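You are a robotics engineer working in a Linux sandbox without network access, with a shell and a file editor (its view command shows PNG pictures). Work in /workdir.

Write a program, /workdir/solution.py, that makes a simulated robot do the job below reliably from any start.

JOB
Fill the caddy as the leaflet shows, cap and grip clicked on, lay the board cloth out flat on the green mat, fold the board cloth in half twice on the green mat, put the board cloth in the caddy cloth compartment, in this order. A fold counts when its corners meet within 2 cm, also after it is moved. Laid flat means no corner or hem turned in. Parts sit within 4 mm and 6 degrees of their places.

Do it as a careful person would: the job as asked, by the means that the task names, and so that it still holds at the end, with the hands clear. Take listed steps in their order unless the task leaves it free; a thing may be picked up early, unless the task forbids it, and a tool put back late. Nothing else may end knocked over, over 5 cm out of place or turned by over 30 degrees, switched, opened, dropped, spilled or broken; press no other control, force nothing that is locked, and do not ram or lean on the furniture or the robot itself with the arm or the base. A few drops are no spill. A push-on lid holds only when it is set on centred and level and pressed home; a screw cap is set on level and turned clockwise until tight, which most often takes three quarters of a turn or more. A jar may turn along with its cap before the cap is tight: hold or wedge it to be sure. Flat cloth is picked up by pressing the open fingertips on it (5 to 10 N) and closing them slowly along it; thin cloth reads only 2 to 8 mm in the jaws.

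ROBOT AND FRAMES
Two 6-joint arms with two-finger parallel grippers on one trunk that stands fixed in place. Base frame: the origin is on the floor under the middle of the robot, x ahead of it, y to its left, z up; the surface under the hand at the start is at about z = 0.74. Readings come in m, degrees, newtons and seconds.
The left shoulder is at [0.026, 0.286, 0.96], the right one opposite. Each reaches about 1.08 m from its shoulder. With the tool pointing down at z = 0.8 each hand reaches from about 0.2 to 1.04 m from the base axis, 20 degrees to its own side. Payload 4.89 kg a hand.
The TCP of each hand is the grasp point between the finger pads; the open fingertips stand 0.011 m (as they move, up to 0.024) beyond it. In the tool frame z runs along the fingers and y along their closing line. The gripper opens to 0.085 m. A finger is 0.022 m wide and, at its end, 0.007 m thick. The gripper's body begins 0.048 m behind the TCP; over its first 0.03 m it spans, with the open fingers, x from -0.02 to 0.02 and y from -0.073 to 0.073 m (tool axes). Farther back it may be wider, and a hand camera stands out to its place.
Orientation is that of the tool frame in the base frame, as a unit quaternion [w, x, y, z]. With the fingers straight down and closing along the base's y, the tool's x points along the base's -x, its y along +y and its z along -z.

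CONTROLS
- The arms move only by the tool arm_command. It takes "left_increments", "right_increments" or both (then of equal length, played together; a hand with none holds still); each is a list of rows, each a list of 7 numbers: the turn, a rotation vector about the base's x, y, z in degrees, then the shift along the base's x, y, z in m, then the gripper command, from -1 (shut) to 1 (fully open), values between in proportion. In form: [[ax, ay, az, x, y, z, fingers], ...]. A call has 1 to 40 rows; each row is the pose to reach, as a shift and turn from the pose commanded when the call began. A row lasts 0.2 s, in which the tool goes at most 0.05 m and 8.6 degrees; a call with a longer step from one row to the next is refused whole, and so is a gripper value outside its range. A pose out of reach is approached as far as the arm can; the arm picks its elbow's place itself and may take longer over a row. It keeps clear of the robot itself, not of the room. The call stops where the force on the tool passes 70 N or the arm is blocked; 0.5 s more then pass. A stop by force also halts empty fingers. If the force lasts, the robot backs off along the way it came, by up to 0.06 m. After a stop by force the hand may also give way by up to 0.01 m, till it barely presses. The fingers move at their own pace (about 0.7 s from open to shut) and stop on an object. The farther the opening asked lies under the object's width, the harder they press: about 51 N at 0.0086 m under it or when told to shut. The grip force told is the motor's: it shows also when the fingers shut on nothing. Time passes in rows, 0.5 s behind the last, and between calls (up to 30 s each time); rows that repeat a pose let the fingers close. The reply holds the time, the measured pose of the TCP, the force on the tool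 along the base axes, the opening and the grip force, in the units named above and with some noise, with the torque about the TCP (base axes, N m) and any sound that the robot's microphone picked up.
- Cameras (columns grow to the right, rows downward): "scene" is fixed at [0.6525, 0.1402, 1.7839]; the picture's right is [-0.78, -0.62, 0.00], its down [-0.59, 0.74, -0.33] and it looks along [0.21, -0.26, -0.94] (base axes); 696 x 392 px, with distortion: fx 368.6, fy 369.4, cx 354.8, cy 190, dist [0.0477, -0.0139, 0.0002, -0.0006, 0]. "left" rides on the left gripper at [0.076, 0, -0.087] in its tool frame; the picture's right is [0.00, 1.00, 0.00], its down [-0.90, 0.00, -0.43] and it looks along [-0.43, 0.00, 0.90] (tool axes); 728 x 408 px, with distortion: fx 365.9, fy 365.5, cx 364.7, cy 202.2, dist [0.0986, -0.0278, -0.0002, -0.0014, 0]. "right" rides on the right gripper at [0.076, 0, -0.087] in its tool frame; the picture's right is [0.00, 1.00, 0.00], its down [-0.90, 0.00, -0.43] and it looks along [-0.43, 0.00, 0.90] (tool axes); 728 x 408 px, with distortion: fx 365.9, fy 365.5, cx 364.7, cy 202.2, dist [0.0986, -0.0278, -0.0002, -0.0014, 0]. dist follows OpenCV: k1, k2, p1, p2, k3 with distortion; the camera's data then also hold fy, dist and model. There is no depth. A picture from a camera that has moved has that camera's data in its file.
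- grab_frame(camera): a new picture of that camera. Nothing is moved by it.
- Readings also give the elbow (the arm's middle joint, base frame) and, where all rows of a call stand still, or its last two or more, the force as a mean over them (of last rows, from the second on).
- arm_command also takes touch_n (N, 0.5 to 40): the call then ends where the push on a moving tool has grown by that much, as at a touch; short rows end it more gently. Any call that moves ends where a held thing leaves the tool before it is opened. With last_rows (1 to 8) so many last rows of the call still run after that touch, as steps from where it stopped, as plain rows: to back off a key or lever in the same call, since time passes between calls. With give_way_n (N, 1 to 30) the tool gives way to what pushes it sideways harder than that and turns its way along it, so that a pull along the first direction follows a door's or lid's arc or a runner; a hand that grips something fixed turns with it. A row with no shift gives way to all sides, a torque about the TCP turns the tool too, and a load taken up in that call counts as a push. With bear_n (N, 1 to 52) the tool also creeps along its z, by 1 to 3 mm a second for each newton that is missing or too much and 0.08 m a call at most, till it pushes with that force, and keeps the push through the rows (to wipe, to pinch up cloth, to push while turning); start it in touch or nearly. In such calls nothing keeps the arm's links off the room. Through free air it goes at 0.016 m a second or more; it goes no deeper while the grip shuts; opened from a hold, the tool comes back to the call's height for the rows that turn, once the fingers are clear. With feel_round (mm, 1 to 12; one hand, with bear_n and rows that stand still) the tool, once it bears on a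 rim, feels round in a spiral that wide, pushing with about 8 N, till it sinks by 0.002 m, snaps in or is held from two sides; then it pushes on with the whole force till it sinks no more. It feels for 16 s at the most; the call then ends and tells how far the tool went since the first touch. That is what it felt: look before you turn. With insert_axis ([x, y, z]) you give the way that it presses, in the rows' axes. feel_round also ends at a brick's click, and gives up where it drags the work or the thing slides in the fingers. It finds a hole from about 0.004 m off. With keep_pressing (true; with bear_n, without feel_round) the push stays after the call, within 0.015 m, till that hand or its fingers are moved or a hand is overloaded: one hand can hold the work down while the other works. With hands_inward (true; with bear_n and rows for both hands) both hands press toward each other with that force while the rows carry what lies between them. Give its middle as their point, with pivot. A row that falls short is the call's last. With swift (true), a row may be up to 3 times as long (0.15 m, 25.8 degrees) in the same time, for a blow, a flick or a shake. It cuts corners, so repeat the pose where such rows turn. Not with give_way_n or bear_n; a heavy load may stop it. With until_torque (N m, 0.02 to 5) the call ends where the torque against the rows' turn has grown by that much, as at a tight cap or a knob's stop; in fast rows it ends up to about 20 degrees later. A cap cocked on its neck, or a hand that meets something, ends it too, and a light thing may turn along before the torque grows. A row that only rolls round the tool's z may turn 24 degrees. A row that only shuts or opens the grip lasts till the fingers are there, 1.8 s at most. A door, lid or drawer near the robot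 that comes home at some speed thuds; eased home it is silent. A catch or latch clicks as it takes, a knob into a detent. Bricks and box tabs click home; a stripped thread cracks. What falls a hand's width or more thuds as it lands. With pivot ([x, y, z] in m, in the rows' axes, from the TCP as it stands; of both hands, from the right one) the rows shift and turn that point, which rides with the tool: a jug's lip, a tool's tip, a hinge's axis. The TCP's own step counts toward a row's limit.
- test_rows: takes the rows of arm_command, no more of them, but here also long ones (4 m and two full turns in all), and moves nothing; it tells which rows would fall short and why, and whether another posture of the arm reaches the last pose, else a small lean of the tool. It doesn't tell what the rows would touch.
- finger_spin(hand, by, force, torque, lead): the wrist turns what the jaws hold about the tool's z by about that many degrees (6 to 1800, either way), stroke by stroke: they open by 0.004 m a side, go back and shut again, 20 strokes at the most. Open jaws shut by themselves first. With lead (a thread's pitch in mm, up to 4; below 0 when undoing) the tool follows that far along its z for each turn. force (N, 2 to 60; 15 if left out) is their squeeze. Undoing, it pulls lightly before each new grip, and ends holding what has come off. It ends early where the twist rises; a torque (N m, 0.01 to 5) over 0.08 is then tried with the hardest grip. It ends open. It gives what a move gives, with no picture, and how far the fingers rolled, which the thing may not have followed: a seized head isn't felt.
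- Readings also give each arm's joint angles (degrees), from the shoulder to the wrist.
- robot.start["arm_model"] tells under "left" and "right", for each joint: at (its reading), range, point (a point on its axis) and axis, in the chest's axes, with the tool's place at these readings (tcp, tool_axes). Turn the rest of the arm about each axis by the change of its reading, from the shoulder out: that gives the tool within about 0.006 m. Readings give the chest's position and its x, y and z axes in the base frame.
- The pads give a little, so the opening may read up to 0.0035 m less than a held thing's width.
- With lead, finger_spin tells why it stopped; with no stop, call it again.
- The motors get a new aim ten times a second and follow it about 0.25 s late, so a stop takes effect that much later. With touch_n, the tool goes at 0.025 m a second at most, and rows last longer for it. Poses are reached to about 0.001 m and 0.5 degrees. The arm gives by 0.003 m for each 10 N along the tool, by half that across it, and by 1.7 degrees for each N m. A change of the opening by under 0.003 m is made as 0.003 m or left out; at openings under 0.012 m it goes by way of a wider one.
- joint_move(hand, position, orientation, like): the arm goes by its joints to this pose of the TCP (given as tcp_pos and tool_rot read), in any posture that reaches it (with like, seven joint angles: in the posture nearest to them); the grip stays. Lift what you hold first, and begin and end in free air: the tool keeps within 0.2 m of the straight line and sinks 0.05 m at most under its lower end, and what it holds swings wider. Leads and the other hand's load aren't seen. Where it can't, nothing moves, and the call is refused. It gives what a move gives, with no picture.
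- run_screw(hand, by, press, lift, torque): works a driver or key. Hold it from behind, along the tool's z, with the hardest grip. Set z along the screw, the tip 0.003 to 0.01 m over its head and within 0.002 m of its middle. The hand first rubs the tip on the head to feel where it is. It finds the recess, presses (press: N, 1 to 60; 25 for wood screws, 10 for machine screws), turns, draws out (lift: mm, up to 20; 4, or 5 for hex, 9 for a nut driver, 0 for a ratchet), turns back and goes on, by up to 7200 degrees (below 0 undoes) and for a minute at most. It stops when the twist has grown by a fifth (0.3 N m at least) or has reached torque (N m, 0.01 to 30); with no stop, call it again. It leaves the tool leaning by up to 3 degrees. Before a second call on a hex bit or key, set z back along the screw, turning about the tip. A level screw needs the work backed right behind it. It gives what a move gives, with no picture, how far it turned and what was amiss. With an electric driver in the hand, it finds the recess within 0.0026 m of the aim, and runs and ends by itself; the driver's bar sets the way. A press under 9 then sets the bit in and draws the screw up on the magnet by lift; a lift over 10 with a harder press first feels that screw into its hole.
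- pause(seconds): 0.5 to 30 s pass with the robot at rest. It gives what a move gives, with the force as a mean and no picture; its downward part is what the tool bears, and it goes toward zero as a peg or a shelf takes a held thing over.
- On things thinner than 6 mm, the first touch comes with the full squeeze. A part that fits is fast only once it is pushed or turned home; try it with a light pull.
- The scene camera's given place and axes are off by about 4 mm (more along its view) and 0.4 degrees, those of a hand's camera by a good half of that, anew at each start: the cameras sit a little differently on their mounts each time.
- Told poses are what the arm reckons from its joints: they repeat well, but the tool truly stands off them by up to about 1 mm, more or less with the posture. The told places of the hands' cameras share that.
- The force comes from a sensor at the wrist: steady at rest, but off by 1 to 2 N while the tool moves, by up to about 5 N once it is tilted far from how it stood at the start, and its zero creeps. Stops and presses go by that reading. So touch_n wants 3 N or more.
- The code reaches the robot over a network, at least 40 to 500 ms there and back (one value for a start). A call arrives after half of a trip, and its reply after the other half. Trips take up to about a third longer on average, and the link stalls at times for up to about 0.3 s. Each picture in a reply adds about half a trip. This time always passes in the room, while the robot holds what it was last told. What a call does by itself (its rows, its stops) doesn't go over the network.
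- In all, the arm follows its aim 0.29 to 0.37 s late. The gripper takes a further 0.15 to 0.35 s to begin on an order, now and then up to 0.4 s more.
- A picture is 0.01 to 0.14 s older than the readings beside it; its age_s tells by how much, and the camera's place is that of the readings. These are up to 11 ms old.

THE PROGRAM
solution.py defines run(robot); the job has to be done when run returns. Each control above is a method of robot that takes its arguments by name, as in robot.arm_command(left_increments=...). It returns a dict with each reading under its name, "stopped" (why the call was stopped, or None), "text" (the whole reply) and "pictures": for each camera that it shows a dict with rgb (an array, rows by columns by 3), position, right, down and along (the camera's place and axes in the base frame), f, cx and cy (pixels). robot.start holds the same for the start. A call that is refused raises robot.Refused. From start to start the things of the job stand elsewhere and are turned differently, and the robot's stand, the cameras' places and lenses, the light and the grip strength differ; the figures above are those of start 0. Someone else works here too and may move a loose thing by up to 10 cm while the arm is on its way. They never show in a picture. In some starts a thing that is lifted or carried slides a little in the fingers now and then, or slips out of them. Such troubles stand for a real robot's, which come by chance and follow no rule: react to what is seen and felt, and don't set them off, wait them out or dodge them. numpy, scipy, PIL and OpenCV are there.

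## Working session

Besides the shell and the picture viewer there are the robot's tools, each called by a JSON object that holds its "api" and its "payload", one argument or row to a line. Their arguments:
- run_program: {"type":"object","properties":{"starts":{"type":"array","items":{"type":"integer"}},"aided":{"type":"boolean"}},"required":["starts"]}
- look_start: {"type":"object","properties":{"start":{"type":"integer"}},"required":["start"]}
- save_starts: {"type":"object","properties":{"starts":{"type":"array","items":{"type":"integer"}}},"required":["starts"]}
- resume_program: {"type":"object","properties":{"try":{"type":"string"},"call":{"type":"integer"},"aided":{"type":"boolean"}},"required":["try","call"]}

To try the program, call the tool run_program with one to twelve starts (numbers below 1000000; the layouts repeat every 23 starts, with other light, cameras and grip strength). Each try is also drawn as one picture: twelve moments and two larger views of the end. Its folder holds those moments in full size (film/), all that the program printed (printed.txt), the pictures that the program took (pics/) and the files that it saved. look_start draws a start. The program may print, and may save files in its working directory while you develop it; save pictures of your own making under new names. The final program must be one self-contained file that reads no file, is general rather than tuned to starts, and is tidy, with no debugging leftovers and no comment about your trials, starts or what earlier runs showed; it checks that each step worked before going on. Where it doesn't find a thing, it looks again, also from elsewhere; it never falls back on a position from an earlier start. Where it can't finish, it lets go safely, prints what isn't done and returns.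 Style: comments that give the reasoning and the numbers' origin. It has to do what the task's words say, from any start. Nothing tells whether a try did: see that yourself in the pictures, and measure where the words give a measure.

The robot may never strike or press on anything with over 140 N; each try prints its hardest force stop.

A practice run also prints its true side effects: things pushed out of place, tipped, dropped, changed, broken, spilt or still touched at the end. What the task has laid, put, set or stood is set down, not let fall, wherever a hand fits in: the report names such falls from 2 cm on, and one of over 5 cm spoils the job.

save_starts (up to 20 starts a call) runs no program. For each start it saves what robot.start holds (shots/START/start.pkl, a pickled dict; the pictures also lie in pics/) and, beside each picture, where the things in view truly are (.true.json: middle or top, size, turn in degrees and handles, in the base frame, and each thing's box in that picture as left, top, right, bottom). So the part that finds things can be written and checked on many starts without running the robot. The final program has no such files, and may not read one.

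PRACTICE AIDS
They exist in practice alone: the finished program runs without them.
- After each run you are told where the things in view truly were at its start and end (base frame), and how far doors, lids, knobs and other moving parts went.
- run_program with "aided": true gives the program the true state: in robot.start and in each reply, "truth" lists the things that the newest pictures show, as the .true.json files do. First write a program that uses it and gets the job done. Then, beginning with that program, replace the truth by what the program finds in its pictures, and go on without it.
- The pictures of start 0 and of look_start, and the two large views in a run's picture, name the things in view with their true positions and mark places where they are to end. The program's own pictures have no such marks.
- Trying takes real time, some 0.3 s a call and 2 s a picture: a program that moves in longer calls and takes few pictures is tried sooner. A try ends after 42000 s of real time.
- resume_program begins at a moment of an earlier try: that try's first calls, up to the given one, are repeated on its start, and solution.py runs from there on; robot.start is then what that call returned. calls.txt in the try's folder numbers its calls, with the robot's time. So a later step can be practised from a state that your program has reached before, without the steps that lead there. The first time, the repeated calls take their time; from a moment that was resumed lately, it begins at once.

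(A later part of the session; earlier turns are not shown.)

```bash
cd /workdir; sed -n 420,663p src/f_cloth.py; cat src/g_run.py src/z_dbg.py src/t_lab.py src/t_x.py
```

```text
                elif grips := lays < 5 and (self.hem_grips() or self.end_grips()):
                    lays += 1 if seen.area > 0.06 else 0.5
                    dbg('HANG', norm(grips[LEFT][0] - grips[RIGHT][0]))  #DBG
                    self.hang_and_lay(grips)
                elif not self.tried and seen.middle[1] > self.y:
                    target = seen.middle
                    target = self.open_out()
                else:
                    lays, target = 0, seen.middle
                    target = self.shake_out()
            except Spoilt:
                dbg('spoilt')  #DBG
                self.settle()
            self.look(target, 0.52)
        raise Trouble('the cloth does not lie flat')

    # ---- folding

    def lay(self, pair, y, length, end, spin):
        """Lay what hangs double from the hands onto the mat, toward the robot.

        Its corners flare by up to 50 mm, and those that point ahead would be turned under.
        So they first brush a long way over the mat, until they all trail.
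        """
        touch = MAT_Z + length
        self.carry(pair.poses(0.97, y, touch + 0.03, 45, spin), step=0.02, hold=3, ease=True)
        self.truth('turned' if spin else 'hung', 'scene')  #DBG
        self.carry(pair.ways([(x, y, z, 45, spin) for x, z in [
            (0.97, touch - 0.005), (0.94, touch - 0.017), (end + 0.11, touch - 0.034), (end + 0.07, touch - 0.06),
            (end + 0.03, 0.777), (end, 0.76 if spin else 0.753)]]), step=0.015, hold=1)
        self.truth('laid' if spin else 'laid1', 'scene')  #DBG

    def fold_once(self):
        """Lift it by both ends of its middle line, so that it hangs double, and lay it down."""
        quad, y = self.seen.quad, self.y
        ends = {LEFT: quad[[NEAR_LEFT, FAR_LEFT]].mean(0), RIGHT: quad[[NEAR_RIGHT, FAR_RIGHT]].mean(0)}
        across = unit(ends[LEFT] - ends[RIGHT])
        spots = {hand: ends[hand] + SIDE[hand] * 0.02 * across for hand in HANDS}
        lean = next(lean for lean in range(10, 40, 2) if in_reach(RIGHT, *tips(at(spots[RIGHT], 0.9), tool(90, lean))))
        self.touch({hand: (spots[hand], tool(bearing(SIDE[hand] * across), lean)) for hand in HANDS}, BITE)
        self.pinch(HANDS)
        pair = Pair.abreast(norm(self.fingertips(LEFT) - self.fingertips(RIGHT)), 90, lean)
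        self.carry(pair.ways([(quad[:, 0].mean() + 0.02, y, 0.85), (0.87, y, 0.9)]), step=0.02)
        self.lay(pair, y, 0.14, 0.7, 0)
        self.let_go(0.025, self.along_fingers())
        self.look([0.77, y], 0.42)
        dbg('FOLD1', np.round(self.truth('fold1') or [], 3)[:2])  #DBG
        whole = abs(self.seen.sides - [CLOTH, 0.148] * 2) < [0.012, 0.007] * 2
        if not (whole.all() and self.seen.missing[2:].max() < 0.0075 and self.on_mat()):
            raise Spoilt

    def bare_lower_hem(self, hem, out, R):
        """Push the upper layer back by a few millimetres. Returns where the lower one ends, and how much of it shows."""
        arms = self.arms
        for push in (0.008, 0.01, 0.012, 0.015, 0.018, 0.022, None):   # it springs back by about half
            arms.move(LEFT, (arms.pos(LEFT) + 0.012 * UP, None), tips(at(hem + 0.003 * out, MAT_Z + 0.013), R, BITE), hold=2)
            hem, strip = bared_strip(self.eyes.snap(LEFT), hem, out)
            dbg('  strip', hem, strip, loud=LAB); self.truth('bared')  #DBG
            if 0.0038 < strip < 0.012:
                return hem, strip
            if push is None or strip >= 0.012:
                raise Spoilt
            self.touch({LEFT: (hem - (strip + 0.014 - FINGER) * out, R)}, BITE, distance=0.025)
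            arms.shift(LEFT, at((strip - push) * out, 0), step=0.003, hold=1, **self.pressing(5))

    def pinch_hems(self, hem, out):
        """Fingers that press on two layers pinch only the upper one; a ridge in the lower one raises both."""
        arms, R = self.arms, tool(bearing(-out), -3)
        arms.gap[LEFT] = BITE
        arms.travel(LEFT, hovering(hem, R, BITE))
        hem, strip = self.bare_lower_hem(hem, out, R)
        edge, leaning = hem - min(0.0008 + strip / 2, 0.005) * out, tool(bearing(-out), -40)
        xy, z = edge + FINGER * heading(40)[0] * out, FINGER * heading(40)[1]
        arms.move(LEFT, tips(at(xy, MAT_Z + z + 0.008), leaning, BITE), hold=1)
        arms.move(LEFT, tips(at(xy, TABLE + z - 0.005), leaning, BITE), touch_n=4)
        self.pinch([LEFT], 0.0055)
        dbg('  ridge', arms.opening(LEFT), loud=LAB); self.truth('ridge', LEFT)  #DBG
        arms.shift(LEFT, 0.005 * UP, step=0.003)
        arms.grip({LEFT: 0.03}, rows=2)
        inside = hem - (strip + 0.012) * out
        arms.move(LEFT, (arms.pos(LEFT) + 0.015 * UP, None), tips(at(inside, MAT_Z + 0.022), R, 0.03), tips(at(inside, MAT_Z + 0.0055), R, 0.01), step=0.01, hold=1)
        arms.grip({LEFT: 0}, rows=4, hold=2)
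        dbg('  regrip', arms.opening(LEFT), arms.force(LEFT), loud=LAB); self.truth('regrip', LEFT)  #DBG
        if not self.holding(LEFT):
            raise Spoilt

    def fold_again(self):
        """Lift it by both ends of its short middle line, turn it, and lay it down."""
        arms, quad = self.arms, self.seen.quad
        middle, out = quad.mean(0), unit(quad[2:].mean(0) - quad[:2].mean(0))
        crease, R = self.seen.crossing(middle, -out), tool(bearing(out), 25)
        self.pinch_hems(self.seen.crossing(middle, out), out)
        arms.gap[RIGHT] = 0.036
        # The right hand comes in low, because its wrist would meet the left one on the way down.
        arms.travel(RIGHT, hovering(crease - 0.05 * out - [0, 0.1], R, 0.036), hovering(crease - 0.02 * out, R, 0.036, 0.05))
        self.touch({RIGHT: (crease + 0.021 * out, R)}, 0.036, over=0.02, distance=0.035)
        self.pinch([RIGHT])
        self.truth('pinched', LEFT)  #DBG
        ends = {hand: self.fingertips(hand) for hand in HANDS}
        middle, back = (ends[LEFT] + ends[RIGHT]) / 2, rz(-bearing(out))
        pair = Pair({hand: (back @ (ends[hand] - middle) + [SIDE[hand] * 0.001, 0, 0], back @ arms.rot(hand)) for hand in HANDS})
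        # As far right as the mat and the caddy allow, since the right arm has the longer way.
        y = np.clip(self.eyes.things['caddy'].p[1] + 0.33, self.y - 0.07, self.y + 0.07)
        self.carry(pair.poses(*middle[:2], 0.9, 0, bearing(out)), step=0.02, hold=2)
        self.carry(pair.ways([(*(middle[:2] + share * ([0.88, y] - middle[:2])), 0.9, 15 * share, 90 * share)
                              for share in np.arange(1, 7) / 6]))
        self.lay(pair, y, 0.135, 0.715, 90)
        self.let_go(0.025, {hand: 0.04 * unit([-1, 0, 1]) for hand in HANDS})
        self.neaten([0.77, y], MAT_Z, 1, 0.014, 'FOLD2')
        if not self.on_mat():
            raise Spoilt

    def inspect(self, target, floor, way, tag):
        """The hand that looked, the folded cloth's top corner, the outermost one, and how far any two are apart.

        `way` is 1 if they are on the far side, and -1 if on the near one.
        """
        hand, mirror = self.look(target, 0.3, floor + 0.004), np.array([way, 1, 1])
        seen = self.seen
        d = self.truth(tag)  #DBG
        if seen.area > 0.0255 or (abs(seen.sides - 0.148) > 0.025).any():
            dbg(tag, 'gross')  #DBG
            raise Spoilt
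        # From beyond the corner the camera looks into the gaps between the layers.
        corner = at(seen.quad[FAR_LEFT if way > 0 else NEAR_LEFT], TABLE)
        pictures = [self.eyes.look(hand, corner + [way * beyond, beyond, 0], 90 + 45 * way, 0.3).mirrored(mirror)
                    for beyond in (0.03, 0.12)]
        top, outer = stack_corners(pictures, (corner * mirror)[:2], floor)
        # The bottom corner is hidden. What the other layers leave of the cloth's length tells where it is.
        depth, width = seen.spans(way)
        short = max(outer[:, 0].max() - top[0], 0)
        hidden = [2 * depth - short - (CLOTH - 0.002), max(2 * width - (CLOTH + 0.004), 0), 0.004]
        apart = max(norm(outer - top).max(), norm(hidden))
        dbg('VIEW', _N[0] - 1, hand, floor, corner)  #DBG
        dbg(tag, '%.0f' % self.arms.last['time'], 'est %.0f' % (1000 * apart), ((top - outer.max(0)) * 1000).round().astype(int), (1000 * np.array([depth, width])).round().astype(int), 'true %.0f' % (1000 * d[-1]) if d else '', loud=LAB)  #DBG
        return hand, top * mirror, outer.max(0) * mirror, apart

    def neaten(self, target, floor, way, slack, tag):
        """Stroke the top layer outward till it is short by no more than `slack`, and check the fold."""
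        arms = self.arms
        for strokes in range(3):
            hand, top, outer, apart = self.inspect(target, floor, way, tag)
            short = np.maximum((outer - top)[:2] * [way, 1], 0)
            if norm(short) < slack or strokes == 2:
                break
            stroke = unit(short) * min(norm(short), 0.014) * [way, 1]   # it springs back by 4 mm
            self.touch({hand: (top[:2] + [FINGER - 0.025 * way, -0.025], tool(0, 20))}, 0, over=0.03, distance=0.1)
            arms.move(hand, arms.pose(hand), (arms.pos(hand) + at(stroke, 0), None), step=0.003, hold=2, **self.pressing(3.5))
            self.rise(hand)
        if apart > self.tolerance:
            raise Spoilt

    # ---- stowing

    def pull_to_edge(self):
        """Pull the folded cloth by its spine until that stands out over the table's edge.

        One finger of each hand holds the stack down, while the other sweeps the spine up against it.
        That catches the layers unevenly: it is good for pulling, but lifted so they would shift.
        """
        arms, quad = self.arms, self.seen.quad
        spin, tilt, inside, gap = bearing(quad[NEAR_LEFT] - quad[NEAR_RIGHT]) - 90, 7, 0.022, 0.032
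        pair, ahead = Pair.abreast(0.118, 90, 8), at(heading(spin), 0)
        middle, swing = at(quad[:2].mean(0) - [0, 0.004], MAT_Z) + (inside - gap / 2) * ahead, rz(spin) @ ry(-tilt)
        arms.go(Pair.abreast(0.22, 90, 15).poses(*middle[:2], 0.93))
        self.touch({hand: (middle + swing @ place, swing @ R) for hand, (place, R) in pair.hands.items()}, gap, over=0.02)
        shares = np.minimum(np.arange(1, 10) / 7, 1)
        arms.send({hand: [(arms.pos(hand) + (gap / 2 + 0.004) * share * ahead, arms.rot(hand)) for share in shares] for hand in HANDS},
                  {hand: gap * (1 - shares) for hand in HANDS}, **self.pressing(4))
        dbg('  scooped', [arms.opening(h) for h in HANDS], loud=LAB); self.truth('scooped', LEFT)  #DBG
        x, y, z = np.mean([self.fingertips(hand) for hand in HANDS], 0)
        if all(map(self.holding, HANDS)):
            arms.go(pair.ways([(x, y, z + 0.004, tilt, spin), (TABLE_EDGE - 0.011, y, z + 0.002, tilt)]), step=0.012, hold=1)
        arms.send({hand: [(arms.pos(hand) - [0.003 * share, 0, 0], arms.rot(hand)) for share in shares] for hand in HANDS},
                  {hand: BITE * shares for hand in HANDS})
        target = [self.fingertips(LEFT)[0] + 0.055, y]
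        self.rise(*HANDS)
        self.look(target, 0.3, MAT_Z + 0.004)

    def take_spine(self, pair):
        """Come at the overhanging spine from behind, raise it on the lower fingers, and close on all four layers."""
        arms, x, y = self.arms, TABLE_EDGE - 0.005, self.seen.quad[:2, 1].mean() - 0.005
        arms.gap.update({LEFT: 0.05, RIGHT: 0.05})
        arms.go(Pair.abreast(0.22, 90, 11).poses(0.56, y, 0.95, 40))
        arms.go(pair.ways([(0.54, y, 0.8, 65), (0.54, y, 0.745, 65), (x, y, 0.743, 65)]), step=0.025, hold=1)
        arms.grip({LEFT: 0.013, RIGHT: 0.013}, rows=4, hold=1)
        arms.go(pair.poses(x + 0.006, y, 0.756, 60), step=0.01, hold=1)
        arms.grip({LEFT: 0, RIGHT: 0}, rows=5, hold=2)
        self.truth('faces', LEFT)  #DBG
        dbg('  faces', [arms.opening(h) for h in HANDS], [arms.force(h) for h in HANDS])  #DBG
        if not all(map(self.holding, HANDS)):
            raise Spoilt
        self.carry(pair.ways([(0.59, y, 0.78, 35), (0.63, y, 0.85, 30), (0.68, y, 0.92, 20)]), step=0.02, hold=2)

    def stow(self):
        """Lift the folded cloth by its spine, and draw it over the caddy's near wall into the compartment.

        That way its corners trail; lowered from above, they would be turned under on the slippery floor.
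        """
        for _ in range(4):
            self.pull_to_edge()
            if self.seen.quad[:2, 0].max() < TABLE_EDGE - 0.01:
                break
        else:
            raise Spoilt
        self.neaten(self.seen.middle, MAT_Z, 1, 0.014, 'edge')
        self.park(LEFT)
        self.kit.see_caddy()
        self.kit.park_caddy()
        self.park(RIGHT)
        pair = Pair.abreast(0.118, 90, 11)
        self.take_spine(pair)
        x, y = self.eyes.things['caddy'].place(COMPARTMENT)[:2] - [0, 0.003]
        wall = x - 0.099
        self.carry(pair.poses(wall + 0.03, y, 0.93, 10), step=0.03, hold=2, ease=True)
        self.truth('over', LEFT)  #DBG
        self.carry(pair.ways([(wall + ahead, y, z, tilt) for ahead, z, tilt in [
            (-0.05, 0.93, 10), (-0.05, 0.88, 5), (-0.045, 0.8, 0), (0.015, 0.792, -15), (0.055, 0.76, -12),
            (0.105, 0.757, -2), (0.152, 0.757, 6)]]), step=0.013, hold=1)
        self.truth('dragged', LEFT)  #DBG
        # The far fingers stroke the spine down as they leave.
        self.arms.grip({LEFT: 0.018, RIGHT: 0.018}, rows=2)
        self.arms.go(pair.poses(wall + 0.172, y, 0.757, 12), step=0.006, hold=1)
        self.rise(*HANDS)
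        if self.inspect([x, y], TABLE + CADDY_FLOOR, -1, 'STOWED')[3] > self.tolerance:
            raise Spoilt

    def put_away(self):
        self.calibrate()
        for k in range(30):
            self.tolerance = 0.024
            self.spread()
            dbg('FLAT %.0f' % self.arms.last['time'])  #DBG
            try:
                self.fold_once()
                self.fold_again()
                self.stow()
                dbg('ACCEPTED')  #DBG
                if LOOP: continue  #DBG
                return
            except Spoilt:
                dbg('SPOILT')  #DBG
                self.settle()
        raise Trouble('the cloth is not folded and stowed')
# ---------------------------------------------------------------- the job

def run(robot):
    arms = Arms(robot)
    eyes = Eyes(arms)
    kit = Kit(arms, eyes)
    cloth = Cloth(arms, eyes, kit)
    steps = [('filling the caddy', kit, [eyes.survey, kit.fill]),
             ('spreading, folding and stowing the cloth', cloth, [kit.park_caddy, cloth.put_away])]
    for name, worker, actions in steps:
        try:
            for action in actions:
                action()
            dbg('DONE', name, '%.0f' % arms.last['time'], loud=True)  #DBG
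            pickle.dump(dict(things=[(k, t.name, t.p, t.R, [(c.name, c.p, c.R, c.sunk) for c in t.contents]) for k, t in eyes.things.items()], mounts=eyes.mounts, mat=eyes.mat.p, fixed=eyes.fixed), open('eyes.pkl', 'wb'))  #DBG
        except (Trouble, robot.Refused) as trouble:
            print(f'Not done: {name}, because {trouble}.')
            break
    arms.go(PARK)
import pickle, os  #DBG
_LOG = []  #DBG
_N = [0]  #DBG
def dbg(*a, loud=False):  #DBG
    line = ' '.join(('%.4f' % x if isinstance(x, float) else str(x)) for x in a)  #DBG
    open('log.txt', 'a').write(line + '\n')  #DBG
    if loud: print(line)  #DBG
def keep(arms, pic, camera):  #DBG
    _N[0] += 1; name = 'v%03d_%s' % (_N[0], camera)  #DBG
    cv2.imwrite(name + '.png', pic['rgb'][:, :, ::-1])  #DBG
    pickle.dump(dict({k: v for k, v in pic.items() if k != 'rgb'}, truth=arms.truth, camera=camera, state={k: v for k, v in arms.last.items() if k.startswith(('left', 'right', 'time'))}), open(name + '.pkl', 'wb'))  #DBG
    dbg('  pic', name, arms.last['time'])  #DBG
LOOP, CAP = True, 1600  #DBG
_RNG = np.random.default_rng(int.from_bytes(os.urandom(4), 'little'))  #DBG
def pick(name, *values):  #DBG
    v = values[_RNG.integers(len(values))]; dbg('PICK', name, v); return v  #DBG
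LAB, LEANS = False, (40,)  #DBG
INSIDE, TILTS, LAYS = (0.026, 0.032), (4, 10), 'TB'  #DBG
def setup(robot, fresh):
    arms = Arms(robot); eyes = Eyes(arms); kit = Kit(arms, eyes); c = Cloth(arms, eyes, kit)
    if fresh: arms.go(PARK, hold=1)
    eyes.snap('scene'); T = {t['name']: t for t in arms.truth}
    m = T['green mat']; eyes.mat = Thing('mat', at(m.get('top', m.get('centre')), MAT_Z))
    eyes.things['caddy'] = Thing('caddy', at(T['kit caddy']['centre'], TABLE + 0.001), rz(T['kit caddy']['yaw']))
    return arms, eyes, kit, c
def corners(c, cam='scene'):
    c.truth('x', cam); return c.C[c.order] * 1000
def order_folded(c):
    c.truth('x', 'scene'); C = c.C; o = np.argsort(-C[:, 1]); a = o[:2][np.argsort(-C[o[:2], 2])]; b = o[2:][np.argsort(C[o[2:], 2])]
    c.order = [*a, *b]
def show(D): return ' '.join('%4d%4d%4d|' % tuple(q) for q in D.round())
def loud(c):
    old = c.truth
    def truth(tag, cam=None):
        d = old(tag, cam)
        if tag not in ('look', 'x') and len(c.C): D = c.C[c.order] * 1000; print('%-8s' % tag, show(D - D.mean(0)), D.mean(0).round(), round(1000 * d[-1]))
        return d
    c.truth = truth
LAB = True
def run(robot):
    arms, eyes, kit, c = setup(robot, False); c.order = [1, 0, 3, 2]; loud(c)
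    eyes.mounts[LEFT] = np.array([0.0027,0.0015,0.0095,-0.179,-0.0528,-0.1461])
    kit.see_caddy = kit.park_caddy = lambda: None
    c.neaten([0.77, 0.03], MAT_Z, 1, 0.014, 'FOLD2')
    c.stow()
    print('ok', arms.last['time'])
```

```bash
cd /workdir; cat src/e_shape.py; cat src/b_things.py
```

```text
# ---------------------------------------------------------------- seeing the cloth

CLOTH = 0.293   # its side, measured when it lies flat
NEAR_RIGHT, NEAR_LEFT, FAR_LEFT, FAR_RIGHT = range(4)
Corner = namedtuple('Corner', 'xy angle into index')


class Outline:
    """The cloth's border as seen from above: anticlockwise, with a point to a millimetre."""

    def __init__(self, plan, mask):
        found = cv2.findContours(np.uint8(mask), cv2.RETR_EXTERNAL, cv2.CHAIN_APPROX_NONE)[0]
        cells = max(found, key=cv2.contourArea)[:, 0]
        self.area = cv2.contourArea(cells) * plan.cell ** 2
        xy = plan.xy[cells[:, 1], cells[:, 0]]
        xy = (np.roll(xy, 1, 0) + xy + np.roll(xy, -1, 0)) / 3
        length = np.cumsum(norm(xy - np.roll(xy, 1, 0)))
        self.xy = np.stack([np.interp(np.arange(0, length[-1], 0.001), length, xy[:, k], period=length[-1])
                            for k in (0, 1)], 1)
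        self.middle = (self.xy.min(0) + self.xy.max(0)) / 2
        self.quad = self.four_sides()

    def corners(self):
        """Where the border turns sharply outward."""
        behind, ahead = (unit(np.roll(self.xy, k, 0) - self.xy) for k in (22, -22))
        angle = (bearing(behind.T) - bearing(ahead.T)) % 360
        sharpest = np.min([np.roll(angle, k) for k in range(-15, 16)], 0)
        return [Corner(self.xy[k], angle[k], unit(behind[k] + ahead[k]), k)
                for k in np.flatnonzero((angle < 150) & (angle == sharpest))]

    def depth(self, xy):
        """How far inside the border a point lies."""
        return cv2.pointPolygonTest(np.float32(1000 * self.xy), tuple(1000. * xy), True) / 1000

    def hems(self):
        """Stretches of the border that may be one whole hem, each with how unlike that it looks."""
        for a, b in permutations(self.corners(), 2):
            stretch = np.roll(self.xy, -a.index, 0)[:(b.index - a.index) % len(self.xy)]
            arc, chord = 0.001 * len(stretch), norm(a.xy - b.xy)
            odd = sum(max(abs(corner.angle - 88) - 10, 0) for corner in (a, b))
            yield abs(arc - CLOTH) / 0.03 + (arc - chord) / 0.02 + odd / 50, stretch

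    def four_sides(self):
        """Where straight lines along its four sides meet, whether or not the cloth gets there."""
        middle, along = rectangle(self.xy)
        R = rz(wrap(along, 90))[:2, :2]
        local = (self.xy - middle) @ R
        share = local / abs(local).max(0)
        lines = []
        for axis, way in ((1, -1), (0, -1), (1, 1), (0, 1)):
            side = local[(way * share[:, axis] > 0) & (abs(share[:, 1 - axis]) < 0.8)]
            slope, offset = np.polyfit(side[:, 1 - axis], side[:, axis], 1)
            lines.append(([1, -slope] if axis == 0 else [-slope, 1], offset))
        return middle + np.array([np.linalg.solve([a[0], b[0]], [a[1], b[1]])
                                  for a, b in zip(lines, lines[1:] + lines[:1])]) @ R.T

    @property
    def sides(self):
        """The lengths of the near, left, far and right side."""
        return norm(np.roll(self.quad, -1, 0) - self.quad)

    def spans(self, way):
        """Its full depth on the left, and its full width on the far side (`way` 1) or the near one (-1)."""
        spine = self.quad[[NEAR_LEFT, NEAR_RIGHT] if way > 0 else [FAR_LEFT, FAR_RIGHT]]
        x, y = ((self.xy - self.middle) @ rz(bearing(spine[0] - spine[1]) - 90)[:2, :2]).T
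        return np.ptp(x[y > 0.02]), np.ptp(y[way * x > 0])

    @property
    def missing(self):
        """How far the cloth falls short of each of those four corners."""
        return norm(self.quad[:, None] - self.xy).min(1)

    def inside(self, corner, depth, width):
        """The point that lies so far inside the near or far side at that corner, and so far inside the other."""
        return self.quad[corner] + [depth, width] @ unit(self.quad[[3 - corner, corner ^ 1]] - self.quad[corner])

    def crossing(self, start, way):
        """Where a line from a point on the cloth leaves it."""
        off = self.xy - start
        ahead = off @ way
        return start + way * ahead[(ahead > 0) & (norm(off - ahead[:, None] * way) < 0.012)].mean()

    def spots(self):
        """Places all over the cloth, the innermost first, for when no corner can be taken."""
        points = grid(*(np.arange(low, high, 0.02) for low, high in zip(self.xy.min(0), self.xy.max(0))))
        return [Corner(xy - 0.028 * heading(way), 180, heading(way), 0)
                for xy in sorted(points, key=self.depth, reverse=True)[:20] for way in (0, 90, -90)]


def bared_strip(picture, hem, out):
    """Where the lower layer ends, and how far from there the upper one's hem shows as a dark line."""
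    inward, aside = np.arange(-0.012, 0.035, 0.0005), np.arange(-0.012, 0.0121, 0.001)
    xy = hem - inward[:, None, None] * out + aside[:, None] * [-out[1], out[0]]
    rgb = picture.sample(picture.project(np.dstack([xy, np.full(xy.shape[:2], MAT_Z + 0.002)])))
    edge = (looks('orange', rgb).mean(1) > 0.5).argmax()
    red = cv2.blur(rgb[..., 0], (5, 1))
    dark = 1 - red / cv2.morphologyEx(red, cv2.MORPH_CLOSE, np.ones((9, 1), np.uint8))
    dark[:edge + 4] = 0
    # The darkest spots of mere grain do not lie in a line.
    darkest = inward[dark.argmax(0)]
    line = np.median(darkest)
    dbg('  line', line, np.mean(abs(darkest - line) < 0.0016), np.median(dark.max(0)))  #DBG
    return hem - inward[edge] * out, line - inward[edge] if np.mean(abs(darkest - line) < 0.0016) > 0.7 else 0.


def corner_likeness(picture, plan, z):
    """For each cell, how clearly a far hem and a left hem meet there, from 0 to 1.

    A hem casts a thin shadow, so that it shows on another layer too.
    """
    uv = plan.where(picture, z)
    rgb, free = picture.sample(uv), cv2.erode(picture.sample(uv, picture.free), plan.disc(0.003))
    light = np.log(np.maximum(plan.blur(rgb[..., 0] - 0.5 * rgb[..., 2], 0.0006), 0.05))
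    sides = []
    for axis in (0, 1):
        drop = np.roll(light, 2, axis) - np.roll(light, -2, axis)
        beside, around = (np.maximum(np.roll(drop, k, axis), np.roll(drop, -k, axis)) for k in (2, 5))
        # Grain makes steps of up to 2 %, and the shading of a wrinkle is as steep all around.
        hem = np.clip((drop - np.maximum(around, 0)) / 0.04, -1, 1) * (drop > 0.8 * beside)
        hem *= free * np.roll(looks('orange', rgb), 3, axis)
        rays = [cv2.line(np.zeros((91, 91)), (45, 45), np.int32(45.5 - 45 * heading(90 * axis + angle)), 1)
                for angle in range(-33, 34, 3)]
        sides.append(np.max([cv2.filter2D(hem, -1, ray / ray.sum()) for ray in rays], 0))
    return np.minimum(*sides)


def stack_corners(pictures, near, floor):
    """The top layer's corner, which is the innermost in view, and the outermost points of the lower ones."""
    plan, z = Plan(near - 0.08, near + 0.03, 0.0005), floor + 0.002
    X = grid(*np.add.outer(near, np.arange(-0.05, 0.02, 0.0007)), z + np.arange(0, 0.026, 0.001))
    score = np.mean([plan.read(corner_likeness(picture, plan, z),
                               (X + (X - picture.eye) * (X[:, 2:] - z) / (picture.eye[2] - X[:, 2:]))[:, :2])
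                     for picture in pictures], 0)
    clear = X[score >= min(0.58, score.max())]
    close = norm(X[:, :2] - clear[clear[:, :2].sum(1).argmin(), :2]) < 0.005
    top = X[close & (score >= 0.93 * score[close].max())].mean(0)
    xy = plan.xy[plan.blur(plan.votes(pictures[-1:], 'orange', z), 0.0005) > 0.5]
    outermost = xy[(xy @ heading(np.array([20, 45, 70]))).argmax(0)]
    dbg('  corner', top, score[close].max(), outermost.round(3).tolist())  #DBG
    return top, np.c_[outermost, [z] * 3]
# ---------------------------------------------------------------- the things of the kit
# Sizes were measured in close-ups from the hand camera. Each thing's origin is the middle
# of its foot, with z up.

def ring(radius, z, x=0., y=0., count=32):
    angles = np.arange(count) * 2 * np.pi / count
    return np.stack([x + radius * np.cos(angles), y + radius * np.sin(angles), z + 0 * angles], 1)


def balls_along(xs, ys, zs, radius):
    points = grid(xs, ys, zs)
    return np.c_[points, np.full(len(points), radius)]


class Shape:
    """A part: its convex outline, the balls that stand for it as an obstacle, and its grip."""

    def __init__(self, colour, outline, balls, width, height, length=None, grip_z=None,
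                 plain=(), printed=(), foot=-1.):
        self.colour, self.outline, self.balls = colour, outline, balls
        self.width, self.height = width, height
        self.length = length     # boxes only: along their x
        self.grip_z = grip_z     # tall parts only: where the TCP takes them
        self.plain = plain       # round parts only: heights that show the pure colour
        self.printed = printed   # spans of height where print or a white piece breaks the outline
        self.foot = foot         # seen from above, the outline below this is lost in glare and shadow


def box_shape(colour, height, inset=0.):
    half = np.array([0.0545, 0.0235])
    outline = np.vstack([grid(*np.outer(half - inset, [-1, 1]), [0]),
                         grid(*np.outer(half, [-1, 1]), [0.008, height])])
    balls = balls_along(np.linspace(-0.047, 0.047, 7), [-0.016, 0, 0.016], [0.014], 0.009)
    return Shape(colour, outline, balls, 2 * half[1], height, length=2 * half[0], foot=height - 0.005)


def round_shape(colour, profile, height, **more):
    radius = max(r for r, _ in profile)
    zs = np.arange(height - 0.006, 0, -0.012)
    balls = balls_along([0], [0], zs, radius)
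    balls[:, 3] = np.interp(zs, [z for _, z in profile], [r for r, _ in profile])
    outline = np.vstack([ring(r, z) for r, z in profile])
    return Shape(colour, outline, balls, 2 * radius, height, **more)


PENS = ('black pen', 'blue pen', 'red pen', 'green pen')
PEN_BAND = 0.098    # the white ring under a pen's cap
SHAPES = {
    'pad': box_shape('black', 0.014, inset=0.0009),
    'grip': box_shape('yellow', 0.022),
    'bottle': round_shape('teal', [(0.02, 0.001), (0.02, 0.076), (0.0175, 0.084), (0.0125, 0.089)],
                          0.116, grip_z=0.076, plain=(0.01, 0.07, 0.08),
                          printed=[(0.008, 0.062), (0.086, 1)], foot=0.01),
    'cap': round_shape('teal', [(0.0125, 0), (0.0125, 0.029), (0.0115, 0.03)], 0.03, plain=(0.01, 0.028)),
    **{pen: round_shape(pen.split()[0], [(0.0078, 0), (0.0078, 0.131), (0.0065, 0.134)], 0.134,
                        grip_z=0.121, plain=(0.115, 0.135), printed=[(0.029, 0.104)], foot=0.029)
       for pen in PENS},
}
BOTTLE_NECK = np.vstack([ring(0.012, 0.089), ring(0.011, 0.103), ring(0.006, 0.116)])
RACK_FLOOR, RACK_TOP = 0.005, 0.031

# The caddy: a cloth compartment at -y, and at +y a block with the holes.
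CADDY_HALF, CADDY_TOP, CADDY_FLOOR = np.array([0.105, 0.156]), 0.036, 0.004
COMPARTMENT = np.array([0., -0.052, CADDY_FLOOR])
RECESS, BOTTLE_HOLE = np.array([-0.0342, 0.0815, 0.031]), np.array([0.074, 0.104, 0.005])
PEN_HOLES = [np.array([-0.082 + 0.036 * k, 0.134, 0.005]) for k in range(4)]
DOTS = [at(hole - [0, 0.0174, 0], CADDY_TOP) for hole in PEN_HOLES]
CADDY_MARKS = [*(ring(0.00865, CADDY_TOP - 0.001, *hole[:2]) for hole in PEN_HOLES),
               *(ring(0.0043, CADDY_TOP, *dot[:2]) for dot in DOTS),
               ring(0.021, CADDY_TOP - 0.001, *BOTTLE_HOLE[:2])]
MAT_HALF, MAT_Z = np.array([0.183, 0.167]), TABLE + 0.002
CADDY_BALLS = np.vstack([
    balls_along([-0.102, 0.102], np.arange(-0.153, 0.05, 0.017), [0.026], 0.006),
    balls_along(np.linspace(-0.102, 0.102, 13), [-0.153], [0.026], 0.006),
    balls_along(np.linspace(-0.095, 0.095, 10), np.linspace(0.057, 0.146, 5), [0.024], 0.012)])


class Thing:
    def __init__(self, name, p, R=None, sunk=-1., contents=()):
        self.name, self.p = name, np.array(p, float)
        self.R = np.eye(3) if R is None else R
        self.shape = SHAPES.get(name)
        self.sunk = sunk            # up to this height it is out of sight in a hole
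        self.contents = contents    # the things that it carries, in its own frame
        self.match = self.views = 0

    def rated(self, match, views):
        self.match, self.views = match, views
        return self

    @property
    def yaw(self):
        return bearing(self.R[:, 0])

    @property
    def upright(self):
        return self.R[2, 2] > 0.95

    @property
    def lying(self):
        return self.R[2, 2] < 0.7

    @property
    def across(self):
        """The level axis at right angles to its length."""
        return unit(np.cross(UP, self.R[:, 0 if self.shape.length else 2]))

    @property
    def middle(self):
        return self.place([0, 0, self.shape.height / 2] if self.shape else [0, 0, 0])

    def place(self, local):
        """Points of the thing's own frame in the base frame."""
        return self.p + np.asarray(local, float) @ self.R.T

    def posed(self, p, R):
        return Thing(self.name, p, R, self.sunk, self.contents)

    def out_of(self, p, R):
        """This thing, given in the frame (p, R), in the base frame."""
        return self.posed(p + R @ self.p, R @ self.R)

    def into(self, p, R):
        return self.posed(R.T @ (self.p - p), R.T @ self.R)

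    def carried(self):
        return [thing.out_of(self.p, self.R) for thing in self.contents]

    def moved(self, by):
        """The same thing, shifted by[:3] and turned by[3:] about its middle."""
        swing, middle = turn(by[3:]), self.middle
        return self.posed(middle + by[:3] + swing @ (self.p - middle), swing @ self.R)

    def pieces(self):
        """The convex pieces by which it is known in a picture, with their colours."""
        if self.name == 'caddy':
            return [(mark, 'mark') for mark in CADDY_MARKS]
        if self.name == 'mat':
            return [(grid(*np.outer(MAT_HALF, [-1, 1]), [0]), 'mat')]
        return [(self.shape.outline, self.shape.colour)]

    def hides(self, other, eye):
        return (self.shape is not None and self.name != other.name
                and (other.shape is None or norm(self.middle - eye) < norm(other.middle - eye)))

    def balls(self):
        local = CADDY_BALLS if self.name == 'caddy' else self.shape.balls
        return np.c_[self.place(local[:, :3]), local[:, 3]]


def room_between(balls, others):
    if not len(others):
        return 1.
    return (norm(balls[:, None, :3] - others[:, :3]) - balls[:, None, 3] - others[:, 3]).min()
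```

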